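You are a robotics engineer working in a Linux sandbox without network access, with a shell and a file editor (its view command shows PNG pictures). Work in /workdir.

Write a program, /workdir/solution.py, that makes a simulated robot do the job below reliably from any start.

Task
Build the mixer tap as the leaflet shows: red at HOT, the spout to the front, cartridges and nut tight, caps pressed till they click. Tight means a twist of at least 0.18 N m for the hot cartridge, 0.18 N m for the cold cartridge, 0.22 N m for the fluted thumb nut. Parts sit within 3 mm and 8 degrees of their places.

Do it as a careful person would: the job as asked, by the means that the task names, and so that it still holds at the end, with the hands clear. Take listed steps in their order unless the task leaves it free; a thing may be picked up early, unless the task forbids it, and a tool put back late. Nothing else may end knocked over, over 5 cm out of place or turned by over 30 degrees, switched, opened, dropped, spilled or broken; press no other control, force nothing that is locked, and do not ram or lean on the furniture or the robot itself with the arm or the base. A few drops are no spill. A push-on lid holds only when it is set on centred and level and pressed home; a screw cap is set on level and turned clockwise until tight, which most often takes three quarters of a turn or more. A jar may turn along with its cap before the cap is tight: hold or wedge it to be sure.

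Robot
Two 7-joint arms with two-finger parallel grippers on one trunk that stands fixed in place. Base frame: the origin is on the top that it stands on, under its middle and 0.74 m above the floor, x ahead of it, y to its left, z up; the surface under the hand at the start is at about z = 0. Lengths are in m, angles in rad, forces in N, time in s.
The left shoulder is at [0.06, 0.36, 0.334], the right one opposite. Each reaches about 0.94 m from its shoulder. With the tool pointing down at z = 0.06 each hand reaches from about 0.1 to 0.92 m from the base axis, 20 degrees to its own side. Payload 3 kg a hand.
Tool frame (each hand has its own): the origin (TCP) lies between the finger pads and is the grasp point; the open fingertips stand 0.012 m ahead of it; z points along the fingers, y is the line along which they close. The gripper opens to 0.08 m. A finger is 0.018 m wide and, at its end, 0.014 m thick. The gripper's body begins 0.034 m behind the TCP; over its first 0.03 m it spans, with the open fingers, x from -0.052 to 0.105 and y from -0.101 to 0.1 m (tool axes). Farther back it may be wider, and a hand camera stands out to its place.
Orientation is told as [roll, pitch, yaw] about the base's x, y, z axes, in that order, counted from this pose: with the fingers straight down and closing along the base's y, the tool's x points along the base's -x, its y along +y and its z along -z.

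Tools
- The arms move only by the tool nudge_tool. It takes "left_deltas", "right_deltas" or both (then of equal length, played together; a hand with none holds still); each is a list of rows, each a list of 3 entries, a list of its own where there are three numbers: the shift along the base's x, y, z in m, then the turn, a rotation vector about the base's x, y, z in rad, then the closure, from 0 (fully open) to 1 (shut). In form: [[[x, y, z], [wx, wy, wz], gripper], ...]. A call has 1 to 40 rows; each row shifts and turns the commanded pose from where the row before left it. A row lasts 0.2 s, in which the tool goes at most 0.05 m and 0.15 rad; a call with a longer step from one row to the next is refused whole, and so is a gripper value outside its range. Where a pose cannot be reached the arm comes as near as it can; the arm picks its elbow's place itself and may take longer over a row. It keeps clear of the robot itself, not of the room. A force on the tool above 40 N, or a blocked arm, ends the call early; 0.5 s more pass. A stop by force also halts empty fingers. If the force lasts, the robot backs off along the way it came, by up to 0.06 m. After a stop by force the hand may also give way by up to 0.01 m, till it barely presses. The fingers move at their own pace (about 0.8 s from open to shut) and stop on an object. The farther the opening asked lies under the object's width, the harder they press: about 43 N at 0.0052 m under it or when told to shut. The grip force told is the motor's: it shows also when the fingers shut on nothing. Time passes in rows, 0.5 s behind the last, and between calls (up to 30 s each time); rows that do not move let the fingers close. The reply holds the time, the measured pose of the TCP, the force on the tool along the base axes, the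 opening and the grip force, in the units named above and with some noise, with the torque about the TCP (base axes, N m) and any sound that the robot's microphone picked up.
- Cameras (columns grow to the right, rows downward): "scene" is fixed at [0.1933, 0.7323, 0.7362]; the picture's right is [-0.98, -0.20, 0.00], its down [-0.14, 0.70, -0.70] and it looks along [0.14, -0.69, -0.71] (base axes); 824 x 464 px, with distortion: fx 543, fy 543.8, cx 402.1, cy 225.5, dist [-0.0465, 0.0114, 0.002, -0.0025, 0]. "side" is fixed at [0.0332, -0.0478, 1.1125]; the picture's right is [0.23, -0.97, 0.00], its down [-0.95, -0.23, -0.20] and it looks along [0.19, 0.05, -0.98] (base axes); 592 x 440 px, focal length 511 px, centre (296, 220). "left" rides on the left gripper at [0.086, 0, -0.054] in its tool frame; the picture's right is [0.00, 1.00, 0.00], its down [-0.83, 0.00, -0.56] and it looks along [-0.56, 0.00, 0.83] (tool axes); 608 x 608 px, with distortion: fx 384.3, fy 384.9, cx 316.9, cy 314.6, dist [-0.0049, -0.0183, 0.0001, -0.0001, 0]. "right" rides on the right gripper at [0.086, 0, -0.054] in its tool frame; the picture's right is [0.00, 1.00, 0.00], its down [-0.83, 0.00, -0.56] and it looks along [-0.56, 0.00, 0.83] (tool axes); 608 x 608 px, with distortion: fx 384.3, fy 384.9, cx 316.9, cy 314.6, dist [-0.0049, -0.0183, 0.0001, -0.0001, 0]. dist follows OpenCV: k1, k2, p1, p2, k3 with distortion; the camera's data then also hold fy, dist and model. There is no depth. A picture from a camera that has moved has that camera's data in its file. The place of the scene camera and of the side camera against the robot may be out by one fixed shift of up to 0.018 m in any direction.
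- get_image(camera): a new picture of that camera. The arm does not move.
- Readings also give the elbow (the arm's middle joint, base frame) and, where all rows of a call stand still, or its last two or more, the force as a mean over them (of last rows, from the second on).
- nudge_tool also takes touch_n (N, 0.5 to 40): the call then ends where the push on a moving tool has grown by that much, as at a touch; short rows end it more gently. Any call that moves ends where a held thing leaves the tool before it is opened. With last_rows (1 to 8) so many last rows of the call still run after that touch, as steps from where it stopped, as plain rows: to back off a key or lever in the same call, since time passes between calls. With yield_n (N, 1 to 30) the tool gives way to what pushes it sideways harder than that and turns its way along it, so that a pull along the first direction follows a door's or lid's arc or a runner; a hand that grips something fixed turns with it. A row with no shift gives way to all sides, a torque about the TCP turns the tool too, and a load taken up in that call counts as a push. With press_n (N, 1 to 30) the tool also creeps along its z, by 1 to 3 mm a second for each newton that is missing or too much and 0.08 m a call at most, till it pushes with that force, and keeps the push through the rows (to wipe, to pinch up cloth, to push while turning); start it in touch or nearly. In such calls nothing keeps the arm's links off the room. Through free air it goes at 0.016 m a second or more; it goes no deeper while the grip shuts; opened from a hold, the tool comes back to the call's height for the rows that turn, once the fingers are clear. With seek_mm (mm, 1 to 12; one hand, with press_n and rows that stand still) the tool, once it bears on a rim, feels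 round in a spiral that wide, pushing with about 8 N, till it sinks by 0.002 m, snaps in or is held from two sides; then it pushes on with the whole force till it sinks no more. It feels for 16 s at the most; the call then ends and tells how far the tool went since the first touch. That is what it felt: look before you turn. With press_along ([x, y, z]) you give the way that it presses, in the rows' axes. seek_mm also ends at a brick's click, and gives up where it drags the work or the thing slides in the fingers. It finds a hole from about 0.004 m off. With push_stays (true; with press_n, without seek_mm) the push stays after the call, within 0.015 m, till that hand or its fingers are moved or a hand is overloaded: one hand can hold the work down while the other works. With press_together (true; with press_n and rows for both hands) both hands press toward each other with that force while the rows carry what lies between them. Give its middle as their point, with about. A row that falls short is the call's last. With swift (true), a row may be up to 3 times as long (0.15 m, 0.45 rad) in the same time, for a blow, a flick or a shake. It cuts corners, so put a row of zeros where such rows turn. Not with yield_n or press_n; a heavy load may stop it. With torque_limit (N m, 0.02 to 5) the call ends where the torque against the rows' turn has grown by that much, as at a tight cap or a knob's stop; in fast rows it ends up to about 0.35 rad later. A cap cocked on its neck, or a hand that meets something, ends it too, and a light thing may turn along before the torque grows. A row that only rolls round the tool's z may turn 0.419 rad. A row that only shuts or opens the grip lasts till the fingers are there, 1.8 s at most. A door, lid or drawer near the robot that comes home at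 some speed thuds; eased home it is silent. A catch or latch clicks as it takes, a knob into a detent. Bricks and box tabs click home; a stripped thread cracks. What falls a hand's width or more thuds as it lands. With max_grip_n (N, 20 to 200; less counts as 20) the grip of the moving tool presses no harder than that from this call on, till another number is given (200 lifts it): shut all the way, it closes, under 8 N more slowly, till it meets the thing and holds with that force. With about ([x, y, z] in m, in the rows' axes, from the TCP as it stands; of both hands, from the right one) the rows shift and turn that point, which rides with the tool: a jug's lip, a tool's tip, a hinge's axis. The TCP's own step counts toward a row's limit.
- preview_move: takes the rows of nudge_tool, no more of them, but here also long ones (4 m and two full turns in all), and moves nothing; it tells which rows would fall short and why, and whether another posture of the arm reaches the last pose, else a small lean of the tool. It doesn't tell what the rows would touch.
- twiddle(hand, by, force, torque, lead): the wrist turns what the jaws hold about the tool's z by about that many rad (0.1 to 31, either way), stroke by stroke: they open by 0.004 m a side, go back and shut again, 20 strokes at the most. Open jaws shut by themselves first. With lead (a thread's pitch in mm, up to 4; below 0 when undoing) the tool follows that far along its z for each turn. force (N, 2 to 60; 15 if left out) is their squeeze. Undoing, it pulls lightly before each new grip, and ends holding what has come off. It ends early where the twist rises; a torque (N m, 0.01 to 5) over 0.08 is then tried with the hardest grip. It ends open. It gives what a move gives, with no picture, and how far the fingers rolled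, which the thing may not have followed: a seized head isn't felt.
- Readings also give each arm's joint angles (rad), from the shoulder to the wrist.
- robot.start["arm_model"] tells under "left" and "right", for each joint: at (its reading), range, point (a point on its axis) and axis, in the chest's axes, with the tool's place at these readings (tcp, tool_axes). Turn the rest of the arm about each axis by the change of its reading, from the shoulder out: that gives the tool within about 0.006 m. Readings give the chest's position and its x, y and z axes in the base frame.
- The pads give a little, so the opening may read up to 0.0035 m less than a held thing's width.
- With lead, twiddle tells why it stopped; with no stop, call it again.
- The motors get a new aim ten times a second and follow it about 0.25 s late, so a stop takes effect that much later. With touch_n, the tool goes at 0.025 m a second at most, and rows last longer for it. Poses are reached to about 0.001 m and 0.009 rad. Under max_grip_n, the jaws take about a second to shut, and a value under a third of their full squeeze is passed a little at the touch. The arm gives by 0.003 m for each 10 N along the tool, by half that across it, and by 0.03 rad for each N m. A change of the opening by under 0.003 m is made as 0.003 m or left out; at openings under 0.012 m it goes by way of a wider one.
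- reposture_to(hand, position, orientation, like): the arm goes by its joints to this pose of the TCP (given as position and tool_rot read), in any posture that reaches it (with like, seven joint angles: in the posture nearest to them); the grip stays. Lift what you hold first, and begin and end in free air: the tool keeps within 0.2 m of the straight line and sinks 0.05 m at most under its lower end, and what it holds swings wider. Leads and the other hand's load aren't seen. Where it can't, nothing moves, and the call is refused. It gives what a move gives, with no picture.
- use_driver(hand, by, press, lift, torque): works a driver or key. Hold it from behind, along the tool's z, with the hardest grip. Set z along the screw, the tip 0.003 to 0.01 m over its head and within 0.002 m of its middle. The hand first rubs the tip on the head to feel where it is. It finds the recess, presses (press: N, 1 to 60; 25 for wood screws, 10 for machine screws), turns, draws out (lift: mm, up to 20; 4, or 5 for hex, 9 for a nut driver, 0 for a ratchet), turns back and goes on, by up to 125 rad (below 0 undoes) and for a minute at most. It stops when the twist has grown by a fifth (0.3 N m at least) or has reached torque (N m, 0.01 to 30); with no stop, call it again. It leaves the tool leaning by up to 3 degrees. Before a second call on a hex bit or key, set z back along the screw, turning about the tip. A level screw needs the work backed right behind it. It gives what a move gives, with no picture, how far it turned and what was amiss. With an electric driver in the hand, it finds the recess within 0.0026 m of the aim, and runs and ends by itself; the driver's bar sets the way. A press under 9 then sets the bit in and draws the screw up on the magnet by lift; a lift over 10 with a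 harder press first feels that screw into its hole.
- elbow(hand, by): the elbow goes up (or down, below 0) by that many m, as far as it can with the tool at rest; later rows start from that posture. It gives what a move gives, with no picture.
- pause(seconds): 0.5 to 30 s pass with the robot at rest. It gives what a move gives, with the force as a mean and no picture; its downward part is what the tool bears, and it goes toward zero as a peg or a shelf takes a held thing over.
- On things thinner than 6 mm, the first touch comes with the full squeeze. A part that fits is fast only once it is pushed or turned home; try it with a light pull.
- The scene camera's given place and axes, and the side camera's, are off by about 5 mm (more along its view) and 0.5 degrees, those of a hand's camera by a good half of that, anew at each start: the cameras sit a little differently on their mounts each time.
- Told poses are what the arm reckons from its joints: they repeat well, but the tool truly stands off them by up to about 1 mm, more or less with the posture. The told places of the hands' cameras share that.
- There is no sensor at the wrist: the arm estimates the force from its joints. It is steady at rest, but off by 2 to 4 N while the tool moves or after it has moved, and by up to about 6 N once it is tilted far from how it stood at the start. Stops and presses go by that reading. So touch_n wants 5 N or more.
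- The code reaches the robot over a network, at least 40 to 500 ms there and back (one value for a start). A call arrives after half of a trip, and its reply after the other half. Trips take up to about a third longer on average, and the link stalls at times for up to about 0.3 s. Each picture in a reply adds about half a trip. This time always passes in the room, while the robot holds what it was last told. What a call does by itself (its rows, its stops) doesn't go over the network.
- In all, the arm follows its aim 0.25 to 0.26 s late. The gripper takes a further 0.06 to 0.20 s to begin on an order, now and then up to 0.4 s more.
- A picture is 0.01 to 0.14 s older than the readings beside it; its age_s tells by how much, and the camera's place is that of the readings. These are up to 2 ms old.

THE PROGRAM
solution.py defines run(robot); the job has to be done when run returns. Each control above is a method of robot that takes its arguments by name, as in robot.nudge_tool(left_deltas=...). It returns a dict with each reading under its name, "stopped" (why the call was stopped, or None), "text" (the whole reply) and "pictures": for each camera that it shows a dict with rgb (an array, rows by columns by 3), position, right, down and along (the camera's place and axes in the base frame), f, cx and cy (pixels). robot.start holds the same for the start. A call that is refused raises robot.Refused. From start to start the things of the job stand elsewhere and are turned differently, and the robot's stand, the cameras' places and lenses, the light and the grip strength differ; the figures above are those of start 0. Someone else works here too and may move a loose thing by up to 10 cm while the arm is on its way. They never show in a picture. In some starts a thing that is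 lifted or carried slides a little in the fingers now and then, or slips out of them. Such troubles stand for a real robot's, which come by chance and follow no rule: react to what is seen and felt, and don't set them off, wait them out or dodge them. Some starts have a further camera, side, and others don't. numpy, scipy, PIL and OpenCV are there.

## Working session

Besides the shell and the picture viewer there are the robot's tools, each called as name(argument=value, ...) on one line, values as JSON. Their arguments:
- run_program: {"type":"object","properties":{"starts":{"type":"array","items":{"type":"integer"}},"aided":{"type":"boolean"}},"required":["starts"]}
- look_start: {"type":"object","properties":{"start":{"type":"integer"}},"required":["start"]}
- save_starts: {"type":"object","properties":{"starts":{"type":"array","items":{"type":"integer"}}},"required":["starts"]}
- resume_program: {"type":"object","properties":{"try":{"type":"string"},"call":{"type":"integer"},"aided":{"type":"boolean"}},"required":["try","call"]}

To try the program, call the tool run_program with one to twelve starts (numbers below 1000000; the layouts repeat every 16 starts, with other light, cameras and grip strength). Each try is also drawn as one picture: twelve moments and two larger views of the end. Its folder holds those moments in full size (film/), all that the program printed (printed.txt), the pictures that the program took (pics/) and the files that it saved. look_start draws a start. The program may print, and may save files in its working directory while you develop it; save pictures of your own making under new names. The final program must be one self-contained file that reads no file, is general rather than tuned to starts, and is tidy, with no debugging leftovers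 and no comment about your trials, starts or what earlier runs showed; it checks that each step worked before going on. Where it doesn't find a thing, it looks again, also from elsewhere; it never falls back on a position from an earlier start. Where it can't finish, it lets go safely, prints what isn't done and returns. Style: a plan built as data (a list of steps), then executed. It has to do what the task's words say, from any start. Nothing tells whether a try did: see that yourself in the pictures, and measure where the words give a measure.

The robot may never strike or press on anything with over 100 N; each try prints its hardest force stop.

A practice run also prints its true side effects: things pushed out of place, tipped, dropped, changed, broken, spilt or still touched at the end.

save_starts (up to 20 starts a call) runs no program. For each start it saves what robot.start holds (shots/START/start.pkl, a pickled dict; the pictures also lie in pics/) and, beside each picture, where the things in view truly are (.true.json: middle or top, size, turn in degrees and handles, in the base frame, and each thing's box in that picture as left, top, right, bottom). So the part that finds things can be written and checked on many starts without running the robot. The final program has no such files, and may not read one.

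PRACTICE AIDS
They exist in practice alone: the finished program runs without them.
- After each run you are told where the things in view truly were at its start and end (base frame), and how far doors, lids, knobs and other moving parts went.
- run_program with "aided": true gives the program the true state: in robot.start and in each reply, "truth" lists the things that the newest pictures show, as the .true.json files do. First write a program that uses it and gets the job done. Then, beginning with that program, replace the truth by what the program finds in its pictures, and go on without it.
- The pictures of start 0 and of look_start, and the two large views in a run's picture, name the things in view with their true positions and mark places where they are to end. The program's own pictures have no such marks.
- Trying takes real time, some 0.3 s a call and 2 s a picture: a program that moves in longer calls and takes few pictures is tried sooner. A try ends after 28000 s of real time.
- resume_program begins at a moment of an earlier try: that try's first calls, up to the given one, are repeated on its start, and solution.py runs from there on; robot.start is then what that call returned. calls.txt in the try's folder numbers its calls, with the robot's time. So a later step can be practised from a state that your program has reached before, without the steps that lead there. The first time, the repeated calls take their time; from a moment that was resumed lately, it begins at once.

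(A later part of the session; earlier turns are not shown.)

```bash
cd /workdir && cat src/50_arm.py src/60_grasp.py
```

```text
# ---------------------------------------------------------------- the arms

class Link:
    """The robot, with its latest readings and the sounds it has heard."""

    def __init__(self, robot):
        self.robot = robot
        self.readings = robot.start
        self.sounds = []

    def call(self, name, **arguments):
        try:
            reply = getattr(self.robot, name)(**arguments)
        except self.robot.Refused as refusal:
            raise Trouble(f'{name} was refused: {refusal}') from refusal
        if 'left_position' in reply:
            self.readings = reply
            self.sounds += [line for line in reply['text'].splitlines() if line.startswith('heard')]
        return reply


class Arm:
    """One arm: where it is told to be, what it holds, and its moves."""

    def __init__(self, link, room, side):
        start = link.robot.start
        self.link, self.room, self.side = link, room, side
        self.chain = Chain(start['arm_model'][side], np.array(start['chest position']), start['chest axes'])
        self.other = None
        self.mount = np.zeros(6)
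        self.board = None
        self.hold = None
        self.way = None
        self.rests = {}
        self.opening = FULL_OPENING
        self.take_measured_pose()

    def read(self, name):
        return np.array(self.link.readings[f'{self.side}_{name}'])

    def measured_axes(self):
        return Rotation.from_euler('xyz', self.read('tool_rot')).as_matrix() @ FINGERS_DOWN

    def take_measured_pose(self):
        _, lean, yaw = self.read('tool_rot')
        self.pose = Pose(self.read('position'), yaw, lean)
        self.axes = self.measured_axes()

    def foot_height(self):
        return self.hold.foot_at(self.read('position'), self.measured_axes())[2]

    def bearing_to(self, xy):
        return bearing(xy[:2] - self.chain.shoulder[:2])

    # -- what is clear

    def gap_to_robot(self, hand, links, other_joints):
        """The least distance from the fixed parts of the robot, its shoulders and its other arm."""
        trunk = trunk_posts(self.room.shoulders)
        tcp, axes, _, _ = self.other.chain.forward(other_joints)
        others = np.vstack([self.other.chain.links(other_joints),
                            tcp + np.array([[0, 0.05, -0.05], [0, -0.05, -0.05]]) @ axes.T])
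        return np.min([
            gap_to_posts(hand, trunk),
            gap_to_posts(links[..., 6:, :], trunk[:2]) - LINK_RADIUS,
            norm(hand[..., None, :] - links[..., None, :5, :], axis=-1).min((-1, -2)) - LINK_RADIUS,
            norm(hand[..., None, :] - others, axis=-1).min((-1, -2)) - LINK_RADIUS - 0.025,
            norm(links[..., None, :] - others, axis=-1).min((-1, -2)) - 2 * LINK_RADIUS - 0.025], 0)

    def gaps(self, joints, other_joints=None):
        """For each posture, how far the arm and its load keep from the room and from the robot."""
        tcp, axes, _, _ = self.chain.forward(joints)
        surface = np.vstack([hand_surface(0.06, 0.022)] + ([self.hold.surface()] if self.hold else []))
        hand = surface @ axes.swapaxes(-1, -2) + tcp[..., None, :]
        links = self.chain.links(joints)
        room = np.min([self.room.gap(hand), hand[..., 2].min(-1),
                       self.room.gap_to_furniture(links[..., 3:, :]) - LINK_RADIUS], 0)
        return room, self.gap_to_robot(hand, links, self.other.read('joint angles') if other_joints is None else other_joints)

    def posture(self, pose):
        """The easiest posture with the elbow up that reaches a pose, and its strain; (None, inf) without one."""
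        joints = self.chain.inverse(pose)
        if len(joints):
            links = self.chain.links(joints)
            free = (links[:, 7, 2] > 0.38) & (abs(joints[:, 2]) < 0.8) & (abs(joints[:, 4]) < 1.5)
            free &= self.room.gap_to_furniture(links[:, 3:]) > LINK_RADIUS + 0.01
            strain = np.where(free, self.chain.strain(joints), np.inf)
            if strain.min() < 6:
                return joints[strain.argmin()], strain.min()
        return None, np.inf

    # -- straight moves

    def row(self, shift=(0, 0, 0), spin=(0, 0, 0)):
        return [[float(v) for v in shift], [float(v) for v in spin], float(1 - self.opening / FULL_OPENING)]

    def rows(self, start, axes, goal, step):
        shift, spin = difference(start, axes, goal)
        count = int(max(1, np.ceil(norm(shift) / step), np.ceil(norm(spin) / 0.14)))
        return [self.row(shift / count, spin / count)] * count

    def nudge(self, rows, **options):
        return self.move('nudge_tool', **{f'{self.side}_deltas': rows}, **options)

    def move(self, name, **arguments):
        """Makes one call that moves this arm, and notes where a stop has left it."""
        reply = self.link.call(name, **arguments)
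        if 'now the measured one' in reply['text']:
            self.take_measured_pose()
        if self.hold and (self.read('grip_force') < 8 or self.read('width') < 0.6 * self.hold.kind.width * MM):
            self.take_measured_pose()
            name, self.hold, self.room.lost_near = self.hold.kind.name, None, self.pose.at
            raise Dropped(f'the {name} slipped out of the {self.side} hand')
        return reply

    def can_glide(self, *poses):
        starts = [(self.pose.at, self.axes)] + [(pose.at, pose.axes) for pose in poses]
        rows = [self.row(*difference(*start, goal)) for start, goal in zip(starts, poses)]
        return 'fall short' not in self.link.call('preview_move', **{f'{self.side}_deltas': rows})['text']

    def glide(self, goal, step=0.04, **options):
        """Goes to a pose in a straight line. False where a touch or a limit ended the move early."""
        start = self.pose
        way = goal.at - start.at
        rows = self.rows(start.at, self.axes, goal, max(step, norm(way) / 39))
        reply = self.nudge(rows, **options)
        if "on the row's line" in reply['text']:
            share = (self.read('position') - start.at) @ way / (way @ way)
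            self.pose = Pose(start.at + share * way, start.yaw + share * wrap(goal.yaw - start.yaw),
                             start.lean + share * (goal.lean - start.lean))
        elif reply['stopped'] or 'out of reach' in reply['text']:
            self.take_measured_pose()
            return False
        else:
            self.pose = goal
        self.axes = self.pose.axes
        return self.pose is goal

    def feel(self, goal, force=6, step=3 * MM):
        """Goes gently to a pose until it meets that force. True where it got there."""
        return self.glide(goal, step, touch_n=force)

    def set_opening(self, opening, grip=200):
        if opening != self.opening:
            self.opening = opening
            self.nudge([self.row()], max_grip_n=grip)

    def leave(self):
        """Goes up into free air, by the way that it came down if it is still on it."""
        way, self.way = self.way, None
        if way:
            self.glide(self.pose.level(max(self.pose.at[2], min(way.gate.at[2], way.pose.at[2] + LOOK_HEIGHT))), 0.02)
            self.glide(replace(way.gate, yaw=self.pose.yaw, lean=self.pose.lean))
        elif self.pose.at[2] < TRAVEL_HEIGHT - 2 * MM:
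            self.glide(self.pose.level(TRAVEL_HEIGHT), 0.02)

    # -- carrying

    def low_ways(self, goal):
        """Chains of poses to over a goal, each only as high as the hand and its load need; the lowest first."""
        here, line, spin = self.pose, (goal.at - self.pose.at)[:2], wrap(goal.yaw - self.pose.yaw)
        surface = np.vstack([hand_surface(round(float(self.read('width')), 2), 0.013), self.hold.surface()])
        ways = []
        for bow, spin in product((0, -0.06, 0.06, -0.13, 0.13), (spin, spin - 2 * np.pi * np.sign(spin))):
            shares = np.linspace(0, 1, int(np.clip(max((norm(line) + abs(bow)) / 0.015, abs(spin) / 0.12), 6, 36)))
            xy = here.at[:2] + np.outer(shares, line) + np.outer(np.sin(np.pi * shares ** 1.5), bow * heading(bearing(line) + np.pi / 2))
            yaws, leans = here.yaw + shares * spin, here.lean + shares * (goal.lean - here.lean)
            points = surface @ attitude(yaws, leans).swapaxes(1, 2) + np.c_[xy, 0 * shares][:, None]
            needed = maximum_filter(CARRY_GAP - self.room.heights_over(points, CARRY_GAP), 3)
            covered = np.r_[0, np.cumsum(norm(np.diff(xy, axis=0), axis=1))] + 0.05 * abs(spin) * shares
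            z = np.max(needed - 2 * abs(covered - covered[:, None]), 1)
            z[0], z[-1] = max(z[0], here.at[2]), max(z[-1], goal.at[2])
            ways.append((z.mean() * covered[-1], [Pose(*entry) for entry in zip(np.c_[xy, z], yaws, leans)]))
        return [poses for _, poses in sorted(ways, key=lambda way: way[0])]

    def can_follow(self, poses):
        """Whether the arm can follow a chain of poses with ease, clear of the robot and the furniture."""
        postures, strains = zip(*(self.posture(poses[i]) for i in np.linspace(0, len(poses) - 1, 9).astype(int)))
        if max(strains) > min(6, max(2, strains[0] + 0.7, strains[-1] + 0.7)):
            return False
        postures = np.array(postures)
        if abs(np.diff(postures, axis=0)).max() > 1.3:
            return False
        between = np.linspace(postures[:-1], postures[1:], 4, axis=1).reshape(-1, 7)
        hands = np.array([hand_surface(0.06, 0.022) @ pose.axes.T + pose.at for pose in poses])
        return all(gap.min() > min(0.015, gap[0] - MM, gap[-1] - MM)
                   for gap in (self.gaps(between)[1], self.room.gap_to_furniture(hands)))

    def carry(self, *goals):
        """Carries the load slowly and low to a pose, from which the arm reaches the further ones. False without a move."""
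        for poses in islice(filter(self.can_follow, self.low_ways(goals[0])), 3):
            if self.can_glide(*poses, *goals):
                starts = [(self.pose.at, self.axes)] + [(pose.at, pose.axes) for pose in poses]
                rows = [row for start, pose in zip(starts, poses + [goals[0]]) for row in self.rows(*start, pose, 0.02)]
                self.way = None
                for first in range(0, len(rows), 40):
                    reply = self.nudge(rows[first:first + 40])
                    if reply['stopped'] or 'out of reach' in reply['text']:
                        self.take_measured_pose()
                        raise Trouble(f'the {self.side} arm was stopped on its way')
                self.pose, self.axes = goals[0], goals[0].axes
                return True
        return False

    # -- moves through free air

    def routes(self, goal):
        """Lists of poses that end at the goal, the more direct ones first."""
        here = self.pose
        middle = Pose((here.at + goal.at) / 2, here.yaw + wrap(goal.yaw - here.yaw) / 2, (here.lean + goal.lean) / 2)
        yield [goal]
        for rise in (0.03, 0.1):
            yield [middle.moved(rise * UP), goal]
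        outward = self.bearing_to(middle.at)
        ahead = Pose(point(self.chain.shoulder[:2] + 0.42 * heading(outward), 0.32), outward)
        high_here, high_goal = (pose.level(max(pose.at[2], 0.32)) for pose in (here, goal))
        yield from ([ahead, goal], [high_here, high_goal, goal], [high_here, ahead, goal], [ahead, high_goal, goal],
                    [high_here, ahead, high_goal, goal], [self.rest_pose(), goal])

    def checked(self, route):
        """The postures along a route if it is clear all the way, else None."""
        postures = [self.read('joint angles')] + [self.posture(pose)[0] for pose in route]
        if any(joints is None for joints in postures):
            return None
        for start, end in zip(postures, postures[1:]):
            for gap, wanted in zip(self.gaps(np.linspace(start, end, 25)), (0.015, 0.025)):
                if gap.min() < min(wanted, gap[0] - MM, gap[-1] - MM):
                    return None
        return postures[1:]

    def travel(self, goal):
        """Goes through free air to a pose, by the first route that is clear and that the arm accepts."""
        for attempt in range(4):
            for route in list(self.routes(goal))[attempt:]:
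                postures = self.checked(route)
                if postures and all(self.swing(*leg) for leg in zip(route, postures)):
                    return
                if postures:
                    break
        raise Trouble(f'the {self.side} arm finds no clear way')

    def swing(self, pose, joints):
        """Goes to a pose by the joints, or in a straight line where the arm refuses that. False without a move."""
        try:
            reply = self.move('reposture_to', hand=self.side, position=pose.at.tolist(), like=joints.tolist(),
                              orientation=[0.0, float(pose.lean), float(wrap(pose.yaw))])
        except Dropped:
            raise
        except Trouble:
            near = abs(joints - self.read('joint angles')).max() < 1.2
            return near and self.can_glide(pose) and self.glide(pose)
        if reply['stopped']:
            raise Trouble(f'the {self.side} arm was stopped on its way')
        self.pose, self.axes = pose, pose.axes
        return True

    def rest_pose(self):
        """High up, and turned away from the other arm as far as there is room."""
        shoulder = self.chain.shoulder
        room = min(abs(side - shoulder[1]) for side in self.room.sides if side * shoulder[1] > 0)
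        yaw = np.sign(shoulder[1]) * np.arcsin(np.clip((room - 0.2) / 0.38, 0, 0.7))
        return Pose(shoulder + point(0.38 * heading(yaw), 0.32), yaw)

    def resting_joints(self):
        pose = self.rest_pose()
        if pose.yaw not in self.rests:
            self.rests[pose.yaw] = self.posture(pose)[0]
        return self.rests[pose.yaw]

    def rest(self):
        if norm(self.pose.at - self.rest_pose().at) > 0.02:
            self.travel(self.rest_pose())

    # -- looking

    def look(self):
        picture = self.link.call('get_image', camera=self.side)['pictures'][self.side]
        return View(picture, self.mount, float(self.read('width')))

    def viewpoint(self, target, distance, turns, leans):
        """The easiest of these attitudes from which the camera can be aimed at a point, or None."""
        best, least = None, np.inf
        for rank, (yaw, lean) in enumerate(grid(self.bearing_to(target) + np.array(turns), leans)):
            if 0.15 * rank < least:
                pose = Pose(target - attitude(yaw, lean) @ (CAMERA_AT + distance * CAMERA_ALONG), yaw, lean)
                joints, strain = self.posture(pose)
                if strain + 0.15 * rank < least and min(self.gaps(joints)) > 0.025:
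                    best, least = pose, strain + 0.15 * rank
        return best

    def look_at(self, target, distance, yaw=0.0, leans=(0.5, 0.35, 0.65, 0.8, 0.2, 0.95)):
        """A list with one view of a point, or an empty one where the camera cannot be brought there."""
        self.other.rest()
        pose = self.viewpoint(target, distance, yaw + np.array([0, -0.3, 0.3, -0.7, 0.7]), leans)
        if pose is None:
            return []
        try:
            self.travel(pose)
        except Trouble:
            return []
        return [self.look()]


# ---------------------------------------------------------------- choosing how to take and to set down

@dataclass(frozen=True)
class Hold:
    """How a part sits between the jaws."""
    kind: Kind
    foot: np.ndarray    # in the tool frame
    lean: float         # the lean of the tool at which the part is upright
    twist: float        # the part's yaw less the tool's
    loose: bool = False  # by its spokes, however they come to lie: only good for putting it aside

    def pose(self, foot, yaw):
        """The pose of the tool that has the part upright at this place with this yaw."""
        return Pose(foot - attitude(yaw - self.twist, self.lean) @ self.foot, yaw - self.twist, self.lean)

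    def foot_at(self, tcp, axes):
        return tcp + axes @ self.foot

    def ignores(self, part):
        """What the open jaws need not be checked against, since they pass round it."""
        return [] if self.kind.limbs else [part]

    def surface(self):
        """Points on the part's underside, in the tool frame."""
        return self.kind.footprint(self.twist) @ attitude(0, self.lean) + self.foot

    def openings(self):
        return [0.078, 0.07] if self.loose else [2 * (self.kind.radius + clear) * MM for clear in (10, 4)]

    def fits(self, width):
        """Whether the jaws are as far apart as they should be in this hold."""
        return -3 < width / MM - self.kind.width < (35 if self.loose else 3)


def holds(part, loose):
    """The ways to take a part, the upright ones first."""
    kind = part.kind
    loose, between_spokes = kind.limbs > 1 and loose, kind.limbs > 1 and not loose
    count = kind.limbs if between_spokes else kind.flats or 24
    for lean in LEANS:
        sine, cosine = np.sin(lean), np.cos(lean)
        tips = max(kind.tips, 1.8 - part.foot[2] / MM)
        if between_spokes and lean:
            if lean < 0.5:
                continue  # the fingertips would wedge on a spoke; leaned farther, their corners fit between two
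            tips = 5.5
        tcp = MM * np.array([max(0, 12 * sine - 9 * cosine), 0, tips + 12 * cosine + 9 * sine])
        for twist in (np.arange(count) + 0.5 * between_spokes) * 2 * np.pi / count:
            yield Hold(kind, -tcp @ attitude(0, lean), lean, twist, loose)


@dataclass(frozen=True)
class Approach:
    """A way down to a pose: the arm, the pose, the place in free air from which it comes, and the jaws' opening."""
    arm: Arm
    pose: Pose
    gate: Pose
    opening: float
    joints: np.ndarray
    cost: float


def approach(arm, pose, openings, without=(), above=0.0):
    """The way straight down to a pose from at least that far above it, or None where there is none."""
    for penalty, opening in enumerate(openings):
        gap = arm.room.gap(hand_at(pose, opening), without)
        if gap > 3 * MM:
            break
    joints, strain = arm.posture(pose) if gap > 0.8 * MM else (None, 0)
    if joints is None:
        return None
    resting = arm.other.resting_joints()
    robot_gap = arm.gaps(joints, resting)[1]
    for out in (0, 0.04, 0.08) if robot_gap > -0.01 else ():
        gate = pose.level(max(TRAVEL_HEIGHT, pose.at[2] + above)).moved(point(out * heading(arm.bearing_to(pose.at)), 0))
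        high, high_strain = arm.posture(gate)
        if high is not None and abs(high - joints).max() < 1 and min(arm.gaps(high, resting)) > 0.018:
            tight = np.clip(1 - gap / 0.006, 0, 1) + 3 * np.clip(1 - robot_gap / 0.03, 0, 2)
            return Approach(arm, pose, gate, opening, joints, (strain + high_strain) / 2 + tight + 0.3 * penalty + 10 * out)
    return None


@dataclass(frozen=True)
class Goal:
    """Where a part is to go. Heights are those of its foot."""
    spot: Callable      # its place on the table or the board, as a given arm finds it
    entry: float        # the top of what it has to pass over
    caught: float       # the highest at which it may be let go
    home: float
    yaws: np.ndarray
    push: float = 0     # the force that it needs to stay

    def foot(self, arm, z):
        return point(self.spot(arm), z)


def cheapest(approaches, extra):
    """The approach with the least cost, with an extra cost added to each; or None."""
    return min(filter(None, approaches), key=lambda way: way.cost + extra(way), default=None)


def delivery(arm, hold, goal, refused):
    """The best way to bring a held part to its goal, as low as the hand can go; or None."""
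    for z in np.linspace(goal.home, goal.caught - 0.7 * MM, 4):
        poses = [hold.pose(goal.foot(arm, z), yaw) for yaw in goal.yaws]
        best = cheapest((approach(arm, pose, hold.openings()[1:], above=goal.entry + 0.025 - z)
                         for pose in poses if not like_any(arm, pose, refused)),
                        lambda way: 0.1 * abs(way.joints[6] - arm.read('joint angles')[6]))
        if best:
            return replace(best, cost=best.cost + 0.3 * (z - goal.home) / (goal.caught - goal.home))
    return None


def like_any(arm, pose, refused):
    return any(old.arm is arm and norm(old.pose.at - pose.at) < 0.02 and abs(old.pose.lean - pose.lean) < 0.1
               and abs(wrap(old.pose.yaw - pose.yaw)) < 0.4 for old in refused)


def choose_grasp(arms, part, goal, refused):
    """The best approach and hold by which a part can be taken and, if there is a goal, brought to it."""
    @lru_cache(None)
    def delivery_cost(arm, lean, twist):
        found = delivery(arm, replace(hold, twist=twist), goal, refused)
        return found.cost if found else np.inf

    best, least = (None, None), np.inf
    period = part.kind.limbs and 2 * np.pi / part.kind.limbs
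    for hold in holds(part, loose=goal is None):
        for switching, arm in enumerate(arms):
            cost = 2.5 * hold.lean + 0.4 * switching
            pose = hold.pose(part.foot, part.yaw)
            if cost < least and not like_any(arm, pose, refused):
                found = approach(arm, pose, hold.openings(), hold.ignores(part))
                if found and cost + found.cost < least:
                    twist = round(wrap(hold.twist, period), 3) if period else 0
                    cost += found.cost + (delivery_cost(arm, hold.lean, twist) if goal else 0)
                    if cost < least:
                        best, least = (found, hold), cost
    return best
```

```bash
cd /workdir && cat src/70_job.py src/75_steps.py src/80_plan.py dev/spy.py dev/mk.sh dev/falls.py dev/log.py
```

```text
# ---------------------------------------------------------------- the job

class Job:
    """The two arms, the room, and the things that the steps are made of."""

    def __init__(self, robot):
        self.link = Link(robot)
        left, right = (robot.start[f'{side}_position'][1] for side in ('left', 'right'))
        self.room = Room((min(right - 0.12, -0.5), max(left + 0.12, 0.5)), np.array([[0.5, -1.0], [0.5, 1.0]]))
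        self.arms = [Arm(self.link, self.room, side) for side in ('left', 'right')][::1 if left + right > 0 else -1]
        self.arms[0].other, self.arms[1].other = self.arms[::-1]
        self.room.shoulders = [arm.chain.shoulder for arm in self.arms]
        self.refused = []

    def use(self, arm):
        """Makes this the working arm, with the other out of its way."""
        self.arms = [arm, arm.other]
        arm.other.rest()
        return arm

    # -- finding

    def find_board(self):
        between = np.mean([self.link.robot.start[f'{arm.side}_position'][1] for arm in self.arms])
        for aside, yaw in grid([0, 0.2, -0.2], [0, 0.8]):
            target = np.array([0.34, between + aside, 0])
            for arm in self.arms:
                for view in arm.look_at(target, 0.44, yaw):
                    board = spot_board(view, target)
                    if board:
                        return board
        raise Trouble('the board does not show')

    def calibrate(self, arm):
        """Learns how an arm's camera sits, and where that arm finds the board."""
        board, views = self.room.board, []
        for along, distance, yaw, leans in (
                (0, 0.32, 0, (0.6, 0.45, 0.75, 0.3)), (0.05, 0.24, -1.4, (0, 0.15, 0.3)),
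                (-0.06, 0.24, -0.5, (0.6, 0.45, 0.75, 0.3)), (0.06, 0.24, 0.5, (0, 0.15, 0.3, 0.5)),
                (-0.05, 0.24, 1.5, (0.2, 0, 0.4)), (0, 0.24, 2.7, (0, 0.2))):
            tag(self, 'cal')
            views += arm.look_at(board.place([LABEL_AT[0], along, LABEL_AT[2]]), distance, yaw, leans)
        arm.mount, arm.board = fit_mount_and_board(views, board)
        note(self, 'mount', arm.side, arm.mount, (arm.board.xy, arm.board.yaw))

    def look_over(self, targets, distance, yaw=0.0):
        """Views of points on the table, each from the nearer arm if it can."""
        views, left = [], []
        for arm in self.arms:
            mine = [at for at in targets if norm(at - arm.chain.shoulder) <= norm(at - arm.other.chain.shoulder)]
            if arm.board is None:
                self.calibrate(self.use(arm))
            tag(self, 'tile')
            for target in mine + left[:]:
                seen = self.use(arm).look_at(target, distance, yaw)
                views += seen
                left += [] if seen else [target]
        return views

    def loose(self):
        """How many parts of each kind are still to be fitted."""
        fitted = [part.kind for part in self.room.fitted.values()]
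        return {kind: kind.count - fitted.count(kind) for kind in KINDS.values() if fitted.count(kind) < kind.count}

    def missing(self):
        return [kind for kind, count in self.loose().items() if len(self.room.of_kind(kind)) < count]

    def survey(self, shift=0.0, yaw=0.0):
        middle = self.room.board.xy[1]
        targets = [np.array([x, middle + y + shift, 0]) for y in (-0.39, -0.13, 0.13, 0.39) for x in (0.2, 0.5)]
        views = self.look_over(targets, 0.38, yaw)
        leaflet = None if self.room.racks else find_leaflet(views, self.room.board)
        if leaflet is not None:
            self.room.leaflet = leaflet
        self.room.take_stock(views, Area([0.33, middle], (0.36, 0.66), 1.5 * MM), self.loose())

    def search(self, near=None):
        """Looks for what is missing: first round a place, then over the whole table from new sides."""
        if near is not None:
            target = point(near, 0)
            views = self.look_over([target], 0.36, 0.6) + self.look_over([target], 0.3, -0.6)
            self.room.take_stock(views, Area(near[:2], 0.24, 1.5 * MM), self.loose())
        for shift, yaw in ((0.06, 0.6), (-0.06, -0.6)):
            if self.missing():
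                self.survey(shift, yaw)

    # -- taking

    def come_down(self, way):
        """Goes to an approach's gate, and makes sure that the arm reaches its pose from there."""
        arm = self.use(way.arm)
        self.refused.append(way)
        arm.travel(way.gate)
        if not arm.can_glide(way.pose.level(min(way.gate.at[2], way.pose.at[2] + LOOK_HEIGHT)), way.pose):
            raise Trouble(f'the {arm.side} arm cannot reach down there')
        self.refused.pop()
        arm.way = way

    def lose(self, part, why):
        """Forgets where a part was taken to be, so that it is looked for again."""
        self.room.parts.remove(part)
        self.room.lost_near = part.foot
        raise Trouble(why)

    def take(self, part, way, hold):
        """Closes the jaws on a part as planned, after a close look at it."""
        arm, kind = way.arm, part.kind
        self.use(arm).set_opening(way.opening)
        self.come_down(way)
        arm.feel(way.pose.moved(LOOK_HEIGHT * UP), 8, 0.02)
        tag(self, 'pre ' + kind.name)
        view = arm.look()
        seen = refine(view, refine(view, part, 0.008), 1.5 * MM, 0, 0.15)
        note(self, 'pre', kind.name, part.foot, part.yaw, seen.foot, seen.yaw, seen.score, face_shows(view, seen))
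        if face_shows(view, seen) < 0.3:
            self.room.mirages.append(part)
            self.lose(part, f'the {kind.name} is not where it was')
        part.foot, part.yaw = seen.foot, seen.yaw
        pose = hold.pose(part.foot, part.yaw)
        if self.room.gap(hand_at(pose, way.opening), hold.ignores(part)) < 0:
            raise Trouble(f'the {kind.name} lies otherwise than it seemed')
        self.refused.append(way)
        arm.glide(pose.moved(0.03 * UP + max(0, kind.height * MM - pose.at[2] + part.foot[2]) * UP * 0.5), 0.02)
        if not self.reach(arm, pose):
            self.lose(part, f'the hand met something on its way down to the {kind.name}')
        arm.set_opening(0.0, kind.grip)
        if not hold.fits(arm.read('width')) or arm.read('grip_force') < 8:
            arm.set_opening(way.opening)
            self.lose(part, f'the jaws did not close on the {kind.name} as they should')
        self.refused.pop()
        self.room.parts.remove(part)
        arm.hold = replace(hold, foot=(part.foot - arm.read('position')) @ arm.measured_axes() * [1, 0, 1])
        return arm

    @staticmethod
    def reach(arm, pose):
        """Goes gently down to a pose. False where something stops the hand above it."""
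        return any(arm.feel(pose, step=step) or arm.read('position')[2] < pose.at[2] + 2 * MM for step in (4 * MM, 2 * MM))

    # -- setting down

    def deliver(self, arm, goal):
        """Sets the held part at its goal and lets go. Returns the part as it then stands."""
        hold, name = arm.hold, arm.hold.kind.name
        way = delivery(arm, hold, goal, self.refused)
        if way is None:
            raise Trouble(f'the {arm.side} hand cannot bring the {name} to its place')
        low = hold.foot_at(way.pose.at, way.pose.axes)[2]
        over = way.pose.moved((goal.entry + 6 * MM - low) * UP)
        tag(self, 'carry ' + name)
        if not arm.carry(over, way.pose):
            note(self, 'high', name)
            arm.leave()
            self.come_down(way)
            arm.glide(over, 0.02)
        arm.way = way
        tag(self, 'insert ' + name)
        self.insert(arm, way.pose, goal)
        height = arm.foot_height()
        note(self, 'in', name, height, low)
        if height > goal.caught and arm.feel(arm.pose.moved(5 * MM * UP), 8, MM):
            raise Trouble(f'the {name} did not go onto its place')
        arm.hold = None
        arm.set_opening(way.opening)
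        arm.glide(arm.pose.level(max(way.pose.at[2] + 0.04, goal.entry + 0.03)), 0.02)
        return Part(hold.kind, goal.foot(arm, goal.home), way.pose.yaw + hold.twist)

    @staticmethod
    def insert(arm, pose, goal):
        """Lowers the held part to a pose, and feels for the way where it catches on a rim."""
        low = arm.hold.foot_at(pose.at, pose.axes)[2]
        arm.feel(pose.moved(-0.5 * MM * UP), step=2 * MM)
        if goal.push:
            arm.feel(pose.moved(-4.5 * MM * UP), goal.push, 1.5 * MM)
        elif arm.foot_height() > low + 2 * MM:
            arm.feel(pose.moved(-0.5 * MM * UP), 9, 1.5 * MM)
        if arm.foot_height() > min(goal.caught, low + 3 * MM) and goal.entry > goal.home:
            arm.nudge([arm.row()] * 3, press_n=10, seek_mm=4, press_along=[0, 0, -1])
            arm.take_measured_pose()
            if arm.foot_height() > low + MM:
                arm.feel(arm.pose.moved((low - arm.foot_height()) * UP), max(9, goal.push), 1.5 * MM)

    def put_aside(self, arm):
        """Stands the held part on the bare table, where it is easy to take again, and looks at it there."""
        kind, room = arm.hold.kind, self.room
        area = Area([0.36, room.board.xy[1]], (0.24, 0.54), 0.03)
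        feet = area.points(0.0)[room.open_table(area)].astype(float)
        own, other = (norm(feet[:, :2] - one.chain.shoulder[:2], axis=1) for one in (arm, arm.other))
        feet = feet[(own > 0.3) & (own < 0.7) & (other > 0.25)]
        free = np.minimum(gap_to_posts(feet[:, None], room.posts()), room.gap_to_furniture(feet[:, None]) - 0.02)
        handy = np.minimum(free, 0.11) - 0.1 * norm(feet - arm.pose.level(0).at, axis=1)
        for foot in feet[np.argsort(-handy)[:40]]:
            yaws = [yaw for yaw in np.arange(18) * np.pi / 9 if room.gap(foot + kind.footprint(yaw)) > 0.02]
            goal = Goal(lambda _: foot[:2], 0.0, 6 * MM, 0.0, yaws)
            if delivery(arm, arm.hold, goal, self.refused):
                self.deliver(arm, goal)
                arm.leave()
                self.search(foot)
                return
        raise Trouble('there is no free place on the table')

    def make_room(self, part):
        """Puts aside the neighbour that keeps the hands from a part."""
        def hinders(other):
            self.room.parts.remove(other)
            way, _ = choose_grasp(self.arms, part, None, self.refused)
            self.room.parts.append(other)
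            return way is not None

        gaps = {other: gap_to_posts(part.foot[None], other.posts()) for other in self.room.parts if other is not part}
        near = sorted((other for other in gaps if gaps[other] < 0.13), key=gaps.get)
        for other in chain(filter(hinders, near), near):
            way, hold = choose_grasp(self.arms, other, None, self.refused)
            if way:
                return self.put_aside(self.take(other, way, hold))
        self.refused.clear()
        raise Trouble(f'no hand can get at the {part.kind.name}')

    def fetch(self, kind, goal):
        """The arm that holds a part of this kind so that it can bring it to the goal."""
        for _ in range(4):
            if not self.room.of_kind(kind):
                self.room.mirages.clear()
                self.search()
            parts = sorted(self.room.of_kind(kind), key=lambda part: norm(part.foot[:2] - goal.spot(self.arms[0])))
            if not parts:
                raise Trouble(f'no {kind.name} is to be seen')
            for wanted, part in product((goal, None), parts):
                way, hold = choose_grasp(self.arms, part, wanted, self.refused)
                if way:
                    note(self, 'plan', kind.name, way.arm.side, way.pose, way.opening, way.cost, wanted is None)
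                    arm = self.take(part, way, hold)
                    if wanted:
                        return arm
                    self.put_aside(arm)
                    break
            else:
                self.make_room(parts[0])
        raise Trouble(f'no hand can bring the {kind.name} to its place')

    # -- working on the tap

    def topmost(self):
        return list(self.room.fitted.values())[-1]

    def unseat(self, why):
        """Counts the part that was fitted last as loose again, where it stands."""
        self.room.parts.append(self.room.fitted.popitem()[1])
        raise Unseated(why)

    def stand_over(self, spot, yaws, opening, around, extra=lambda way: 0):
        """Brings a hand, fingers straight down, to over a spot (as its arm finds it) where it works on some parts."""
        ways = [approach(arm, Pose(spot(arm), yaw), [opening], around) for arm in self.arms for yaw in yaws]
        way = cheapest((way for way in ways if way and not like_any(way.arm, way.pose, self.refused)),
                       lambda way: extra(way) + 0.3 * (way.arm is not self.arms[0]))
        if way is None:
            self.refused.clear()
            raise Trouble('no hand reaches the place')
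        self.use(way.arm).set_opening(opening)
        self.come_down(way)
        return way

    def stack(self, seat):
        return [part for (where, _), part in self.room.fitted.items() if where == seat]

    # -- after a trouble

    def recover(self):
        """Brings the working hand up empty, with what it held put aside, and looks for what was lost."""
        arm = self.arms[0]
        if arm.hold:
            self.put_aside(arm)
        if arm.way:
            arm.set_opening(max(arm.opening, arm.way.opening))
        arm.leave()
        if self.room.lost_near is not None:
            near, self.room.lost_near = self.room.lost_near, None
            self.search(near)

    def finish(self):
        """Lets go of what is still held, on whatever is under it, and takes the hands away."""
        for arm in self.arms:
            with suppress(Trouble):
                if arm.hold:
                    arm.feel(arm.pose.moved(-arm.foot_height() * UP), step=5 * MM)
                    opening, arm.hold = arm.hold.openings()[1], None
                    arm.set_opening(opening)
            arm.hold = None
            with suppress(Trouble):
                arm.leave()
                arm.rest()


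# ---------------------------------------------------------------- the steps

@dataclass(frozen=True)
class Survey:
    def __str__(self):
        return 'find the board and the parts'

    def do(self, job):
        job.room.settle_round(job.find_board())
        job.survey()
        job.search()


@dataclass(frozen=True)
class Fit:
    """Takes a part and sets it on a seat. Heights are those of its foot, in mm."""
    part: str
    seat: str
    entry: float
    caught: float
    home: float
    push: float = 0
    yaw: float = 0
    check: Callable = None

    def __str__(self):
        return f'set the {self.part} on the {self.seat} seat'

    def do(self, job):
        kind = KINDS[self.part]
        count = kind.limbs or 18
        yaws = job.room.board.yaw + self.yaw + np.arange(count) * 2 * np.pi / count
        goal = Goal(lambda arm: arm.board.seat(self.seat), self.entry * MM, self.caught * MM, self.home * MM, yaws, self.push)
        arm = job.fetch(kind, goal)
        part = job.deliver(arm, goal)
        tag(job, 'done ' + kind.name)
        view = arm.look()
        arm.leave()
        note(job, 'done', kind.name, part.foot, part.yaw)
        if self.check and not self.check(view, part):
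            job.room.parts.append(part)
            raise Trouble(f'the {kind.name} does not sit as it should')
        job.room.fitted[self.seat, self.home] = part


@dataclass(frozen=True)
class Tighten:
    """Screws the topmost part of a seat down until it is tight."""
    seat: str
    grip: float     # the height of the grasp point over the part's foot
    home: float
    pitch: float
    torque: float

    def __str__(self):
        return f'tighten the part on the {self.seat} seat'

    @staticmethod
    def awkwardness(way):
        """The cost of a folded elbow, and of a wrist that has too little room for half a turn."""
        kinematics = way.arm.chain
        clockwise = -np.sign(kinematics.forward(way.joints)[3][6, 2])
        off_centre = way.joints[6] + clockwise * np.pi / 2 - (kinematics.low[6] + kinematics.high[6]) / 2
        return 5 * max(0, way.joints[3] - 2.6) + abs(off_centre)

    def turn_on(self, job, part):
        """Turns the part on by some strokes. True where the twist rose to the torque."""
        count = part.kind.flats or 12
        way = job.stand_over(lambda arm: point(arm.board.seat(self.seat), part.foot[2] + self.grip * MM),
                             part.yaw + np.arange(count) * 2 * np.pi / count, (2 * part.kind.radius + 12) * MM,
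                             job.stack(self.seat), self.awkwardness)
        arm = way.arm
        tag(job, 'tighten')
        job.refused.append(way)
        arm.glide(way.pose.moved(0.03 * UP), 0.02)
        if not job.reach(arm, way.pose):
            raise Trouble(f'the hand does not come down round the {part.kind.name}')
        reply = arm.move('twiddle', hand=arm.side, by=3 * np.pi, force=20, torque=self.torque, lead=self.pitch)
        arm.take_measured_pose()
        arm.opening = float(arm.read('width'))
        rolled = float(re.search(r'fingers rolled: (\S+)', reply['text'])[1])
        part.foot[2] = max(self.home * MM, part.foot[2] - rolled / (2 * np.pi) * self.pitch * MM)
        note(job, 'twiddle', part.kind.name, rolled, part.foot[2], reply['stopped'])
        if arm.opening < way.opening - 5 * MM:
            arm.set_opening(way.opening)
        if 'passed its limit' in reply['text']:
            raise Trouble(f'the hand was stopped while turning the {part.kind.name}')
        job.refused.pop()
        arm.leave()
        return 'rose to the torque' in reply['text']

    def do(self, job):
        part, was_tight = job.topmost(), False
        for _ in range(12):
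            tight = self.turn_on(job, part)
            if tight and (was_tight or part.foot[2] < (self.home + 0.8) * MM):
                part.foot[2] = self.home * MM
                return
            was_tight = tight
        job.unseat(f'the {part.kind.name} does not come tight')


@dataclass(frozen=True)
class Press:
    """Presses the topmost part of a seat home with the fingertips."""
    seat: str
    opening: float
    home: float
    slack: float    # how far over its home it may end
    click: bool = False

    def __str__(self):
        return f'press the part on the {self.seat} seat home'

    def do(self, job):
        part = job.topmost()
        reach = (part.kind.height + 12) * MM
        way = job.stand_over(lambda arm: point(arm.board.seat(self.seat), self.home * MM + reach),
                             job.room.board.yaw + np.arange(8) * np.pi / 4, self.opening * MM, job.stack(self.seat))
        arm = way.arm
        tag(job, 'press ' + part.kind.name)
        arm.glide(way.pose.moved(0.02 * UP), 0.02)
        job.link.sounds.clear()
        arm.feel(way.pose, step=2 * MM)
        for force in (27, 36):
            arm.feel(way.pose.moved(-0.014 * UP), force, 0.7 * MM)
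            over = arm.read('position')[2] - way.pose.at[2]
            clicked = self.click and any('snap' in sound or 'click' in sound for sound in job.link.sounds)
            note(job, 'press', part.kind.name, self.home * MM + over, list(job.link.sounds), force)
            home = clicked or (abs(over) < self.slack * MM and (force > 30 or not self.click))
            arm.glide(way.pose.moved((over + 2 * MM) * UP), 0.01)
            if home:
                break
        arm.leave()
        if not home:
            job.unseat(f'the {part.kind.name} does not go home')
        part.foot[2] = self.home * MM


@dataclass(frozen=True)
class Swivel:
    """Turns the spout on its post until it points to the front, or by some degrees to the left of it."""
    offset: float
    slack: float

    def __str__(self):
        return 'turn the spout to the front'

    def do(self, job):
        spout = next(part for part in job.stack('middle') if part.kind.name == 'spout')
        wanted = job.room.board.yaw + np.pi + np.radians(self.offset)
        tube = point(0.084 * heading(wanted), spout.foot[2] + 0.042)
        for _ in range(4):
            arm = job.arms[0]
            tag(job, 'spout')
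            views = arm.look_at(spout.foot + tube * [0.7, 0.7, 0.4], 0.2, 0, (0.6, 0.45, 0.75, 0.3))
            if not views:
                job.use(arm.other)
                continue
            seen = replace(spout, foot=point(arm.board.seat('middle'), spout.foot[2]), yaw=wanted)
            spout.yaw = refine(views[0], seen, yaw=0.5).yaw
            note(job, 'swivel', np.degrees(spout.yaw - wanted), self.offset)
            if abs(spout.yaw - wanted) < np.radians(self.slack):
                return
            way = job.stand_over(lambda arm: point(arm.board.seat('middle'), 0) + tube, [wanted, wanted + np.pi],
                                 FULL_OPENING, [spout])
            way.arm.glide(way.pose.moved(0.03 * UP), 0.02)
            if not job.reach(way.arm, way.pose):
                raise Trouble('the hand does not come down round the spout')
            for opening in (0.0, 0.03):
                way.arm.set_opening(opening)
            way.arm.leave()
        raise Trouble('the spout does not turn to the front')


# ---------------------------------------------------------------- the plan

SIDES = ('hot', 'cold')
PLAN = [
    Survey(),
    *(Fit('flange', seat, entry=50.4, caught=29, home=24) for seat in SIDES),
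    *(Fit('seal', seat, entry=50.4, caught=48.8, home=46, check=seal_sits) for seat in SIDES),
    *(step for seat in SIDES for step in (
        Fit(f'{seat} cartridge', seat, entry=51, caught=48.5, home=45),
        Tighten(seat, grip=27, home=41, pitch=1.5, torque=0.32))),
    *(Fit('bell', seat, entry=97.7, caught=39, home=34) for seat in SIDES),
    *(Fit('bush', seat, entry=97.7, caught=84, home=77) for seat in SIDES),
    *(step for seat in SIDES for step in (
        Fit('handle', seat, entry=97.7, caught=94, home=85, push=14),
        Press(seat, opening=13, home=77.4, slack=1))),
    *(step for seat, colour in zip(SIDES, ('red', 'blue')) for step in (
        Fit(f'{colour} cap', seat, entry=97.7, caught=95, home=93, push=10),
        Press(seat, opening=0, home=91.7, slack=0.6, click=True))),
    Fit('slip ring', 'middle', entry=93.6, caught=72, home=40),
    Fit('spout', 'middle', entry=93.6, caught=52, home=45, yaw=np.pi + np.radians(5)),
    Fit('slip ring', 'middle', entry=93.6, caught=81.5, home=77),
    Swivel(offset=5, slack=2),  # tightening the nut drags the spout back by about as much
    Fit('nut', 'middle', entry=93.6, caught=91.7, home=88.9),
    Tighten('middle', grip=15.5, home=82, pitch=1.25, torque=0.38),
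    Swivel(offset=0, slack=4.5)]
TRIES = 5


def run(robot):
    robot = Spy(robot)
    job = Job(robot)
    number, troubles = 0, Counter()
    while number < len(PLAN) and max(troubles.values(), default=0) < TRIES:
        step = PLAN[number]
        note(job, 'step', str(step))
        try:
            job.recover()
            step.do(job)
            job.refused.clear()
            number += 1
        except Trouble as trouble:
            print(f'While trying to {step}: {trouble}.')
            note(job, 'trouble', str(step), str(trouble))
            troubles[number] += 1
            number -= isinstance(trouble, Unseated)
    job.finish()
    print('Not done from ' + str(PLAN[number]) if number < len(PLAN) else 'The tap is built.')
    robot.close()
import pickle as _pk, time as _time
def _plain(x):
    if hasattr(x, '__dataclass_fields__'):
        return x.name if isinstance(x, Kind) else {k: _plain(getattr(x, k)) for k in x.__dataclass_fields__}
    if isinstance(x, (list, tuple)): return [_plain(v) for v in x]
    return x.copy() if isinstance(x, np.ndarray) else x
def note(job, *a): job.link.robot.note(*_plain(a))
def tag(job, t): job.link.robot.tag = t
class Spy:
    def __init__(s, robot):
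        s.r = robot; s.start = robot.start; s.Refused = robot.Refused; s.tag = ''; s.n = 0; s.last = robot.start
        s.f = open('log.pkl', 'wb'); s.t0 = _time.time()
        _pk.dump(('start', {k: v for k, v in robot.start.items() if k != 'pictures'}), s.f)
    def note(s, *a): _pk.dump(('note', *a), s.f); s.f.flush()
    def close(s): s.f.flush(); print('real', round(_time.time() - s.t0), 'cpu', round(_time.process_time()))
    def __getattr__(s, name):
        def call(**kw):
            s.n += 1
            try: r = getattr(s.r, name)(**kw)
            except s.Refused as e:
                _pk.dump(('refused', s.n, name, kw, str(e)), s.f); raise
            d = dict(r)
            if d.get('pictures'):
                d['pictures'] = {c: {**p, 'rgb': cv2.imencode('.jpg', p['rgb'][:, :, ::-1], [cv2.IMWRITE_JPEG_QUALITY, 98, cv2.IMWRITE_JPEG_SAMPLING_FACTOR, cv2.IMWRITE_JPEG_SAMPLING_FACTOR_444])[1]} for c, p in d['pictures'].items()}
            if 'left_position' in r: s.last = r
            _pk.dump(('call', s.n, name, kw, d, s.tag, _time.time() - s.t0), s.f); s.f.flush()
            return r
        return call


#!/bin/bash
cd /workdir; cat src/00_head.py dev/spy.py $(ls src/*.py | tail -n +2) > solution.py; python -m py_compile solution.py && wc -l solution.py
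import sys; sys.path.insert(0,'/workdir/dev')
from log import *
def falls(run):
    "each fall: dict(kind, at, truth, wide=[(side,pic,width)], close=[...], mounts, boards, others)"
    L=load(run); M={e[2]:e[3] for e in L if e[0]=='note' and e[1]=='mount'}; B={e[2]:e[4] for e in L if e[0]=='note' and e[1]=='mount'}
    out=[]; cur=None; last=L[0][1]
    for e in L[1:]:
        if e[0]=='note' and e[1]=='drop': cur=dict(run=run,kind=e[2],at=e[3],foot=e[4],truth=None,wide=[],close=[],M=M,B=B,n=n,seen={}); out.append(cur)
        if e[0]=='note' and e[1]=='fell': cur['truth']=e[3]
        if e[0]=='note' and e[1] in('plan','trouble'): cur=None
        if e[0]=='call':
            n=e[1]
            if 'left_position' in e[4]: last=e[4]
            if e[2]=='get_image' and cur is not None:
                item=(e[3]['camera'],e,last[e[3]['camera']+'_width'])
                if e[5].startswith('close'): cur['close'].append(item)
                elif len(cur['wide'])<2 and not cur['close']: cur['wide'].append(item)
                for t in e[4].get('truth') or []: cur['seen'][t['name'],tuple(t['centre'])]=t
    return out
def views(G,f,which):
    return [G['View'](pic(e),f['M'][s],w) for s,e,w in f[which]]
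RUNS=['031_start%d'%i for i in (1,3,4,6,7,8,10,14)]
import pickle,glob,numpy as np,cv2,os
np.set_printoptions(precision=3,suppress=True,linewidth=170)
def load(run):
    out=[]
    with open(sorted(glob.glob(f'/workdir/runs/{run}*/log.pkl'),key=len)[0] if '/' not in run else run+'/log.pkl','rb') as f:
        while True:
            try: out.append(pickle.load(f))
            except Exception: break
    return out
def pic(e):
    p=dict(list(e[4]['pictures'].values())[0]); p['rgb']=np.ascontiguousarray(cv2.imdecode(p['rgb'],1)[:,:,::-1]); return p
def shots(L,tag=None):
    "(entry, side, picture, state) for each picture"
    last=L[0][1]; out=[]
    for e in L:
        if e[0]!='call': continue
        if 'left_position' in e[4]: last=e[4]
        if e[2]=='get_image' and (tag is None or e[5].startswith(tag)): out.append((e,e[3]['camera'],pic(e),last))
    return out
def code(*parts):
    G={}
    for f in sorted(glob.glob('/workdir/src/*.py')): exec(compile(open(f).read(),f,'exec'),G)
    return G
```

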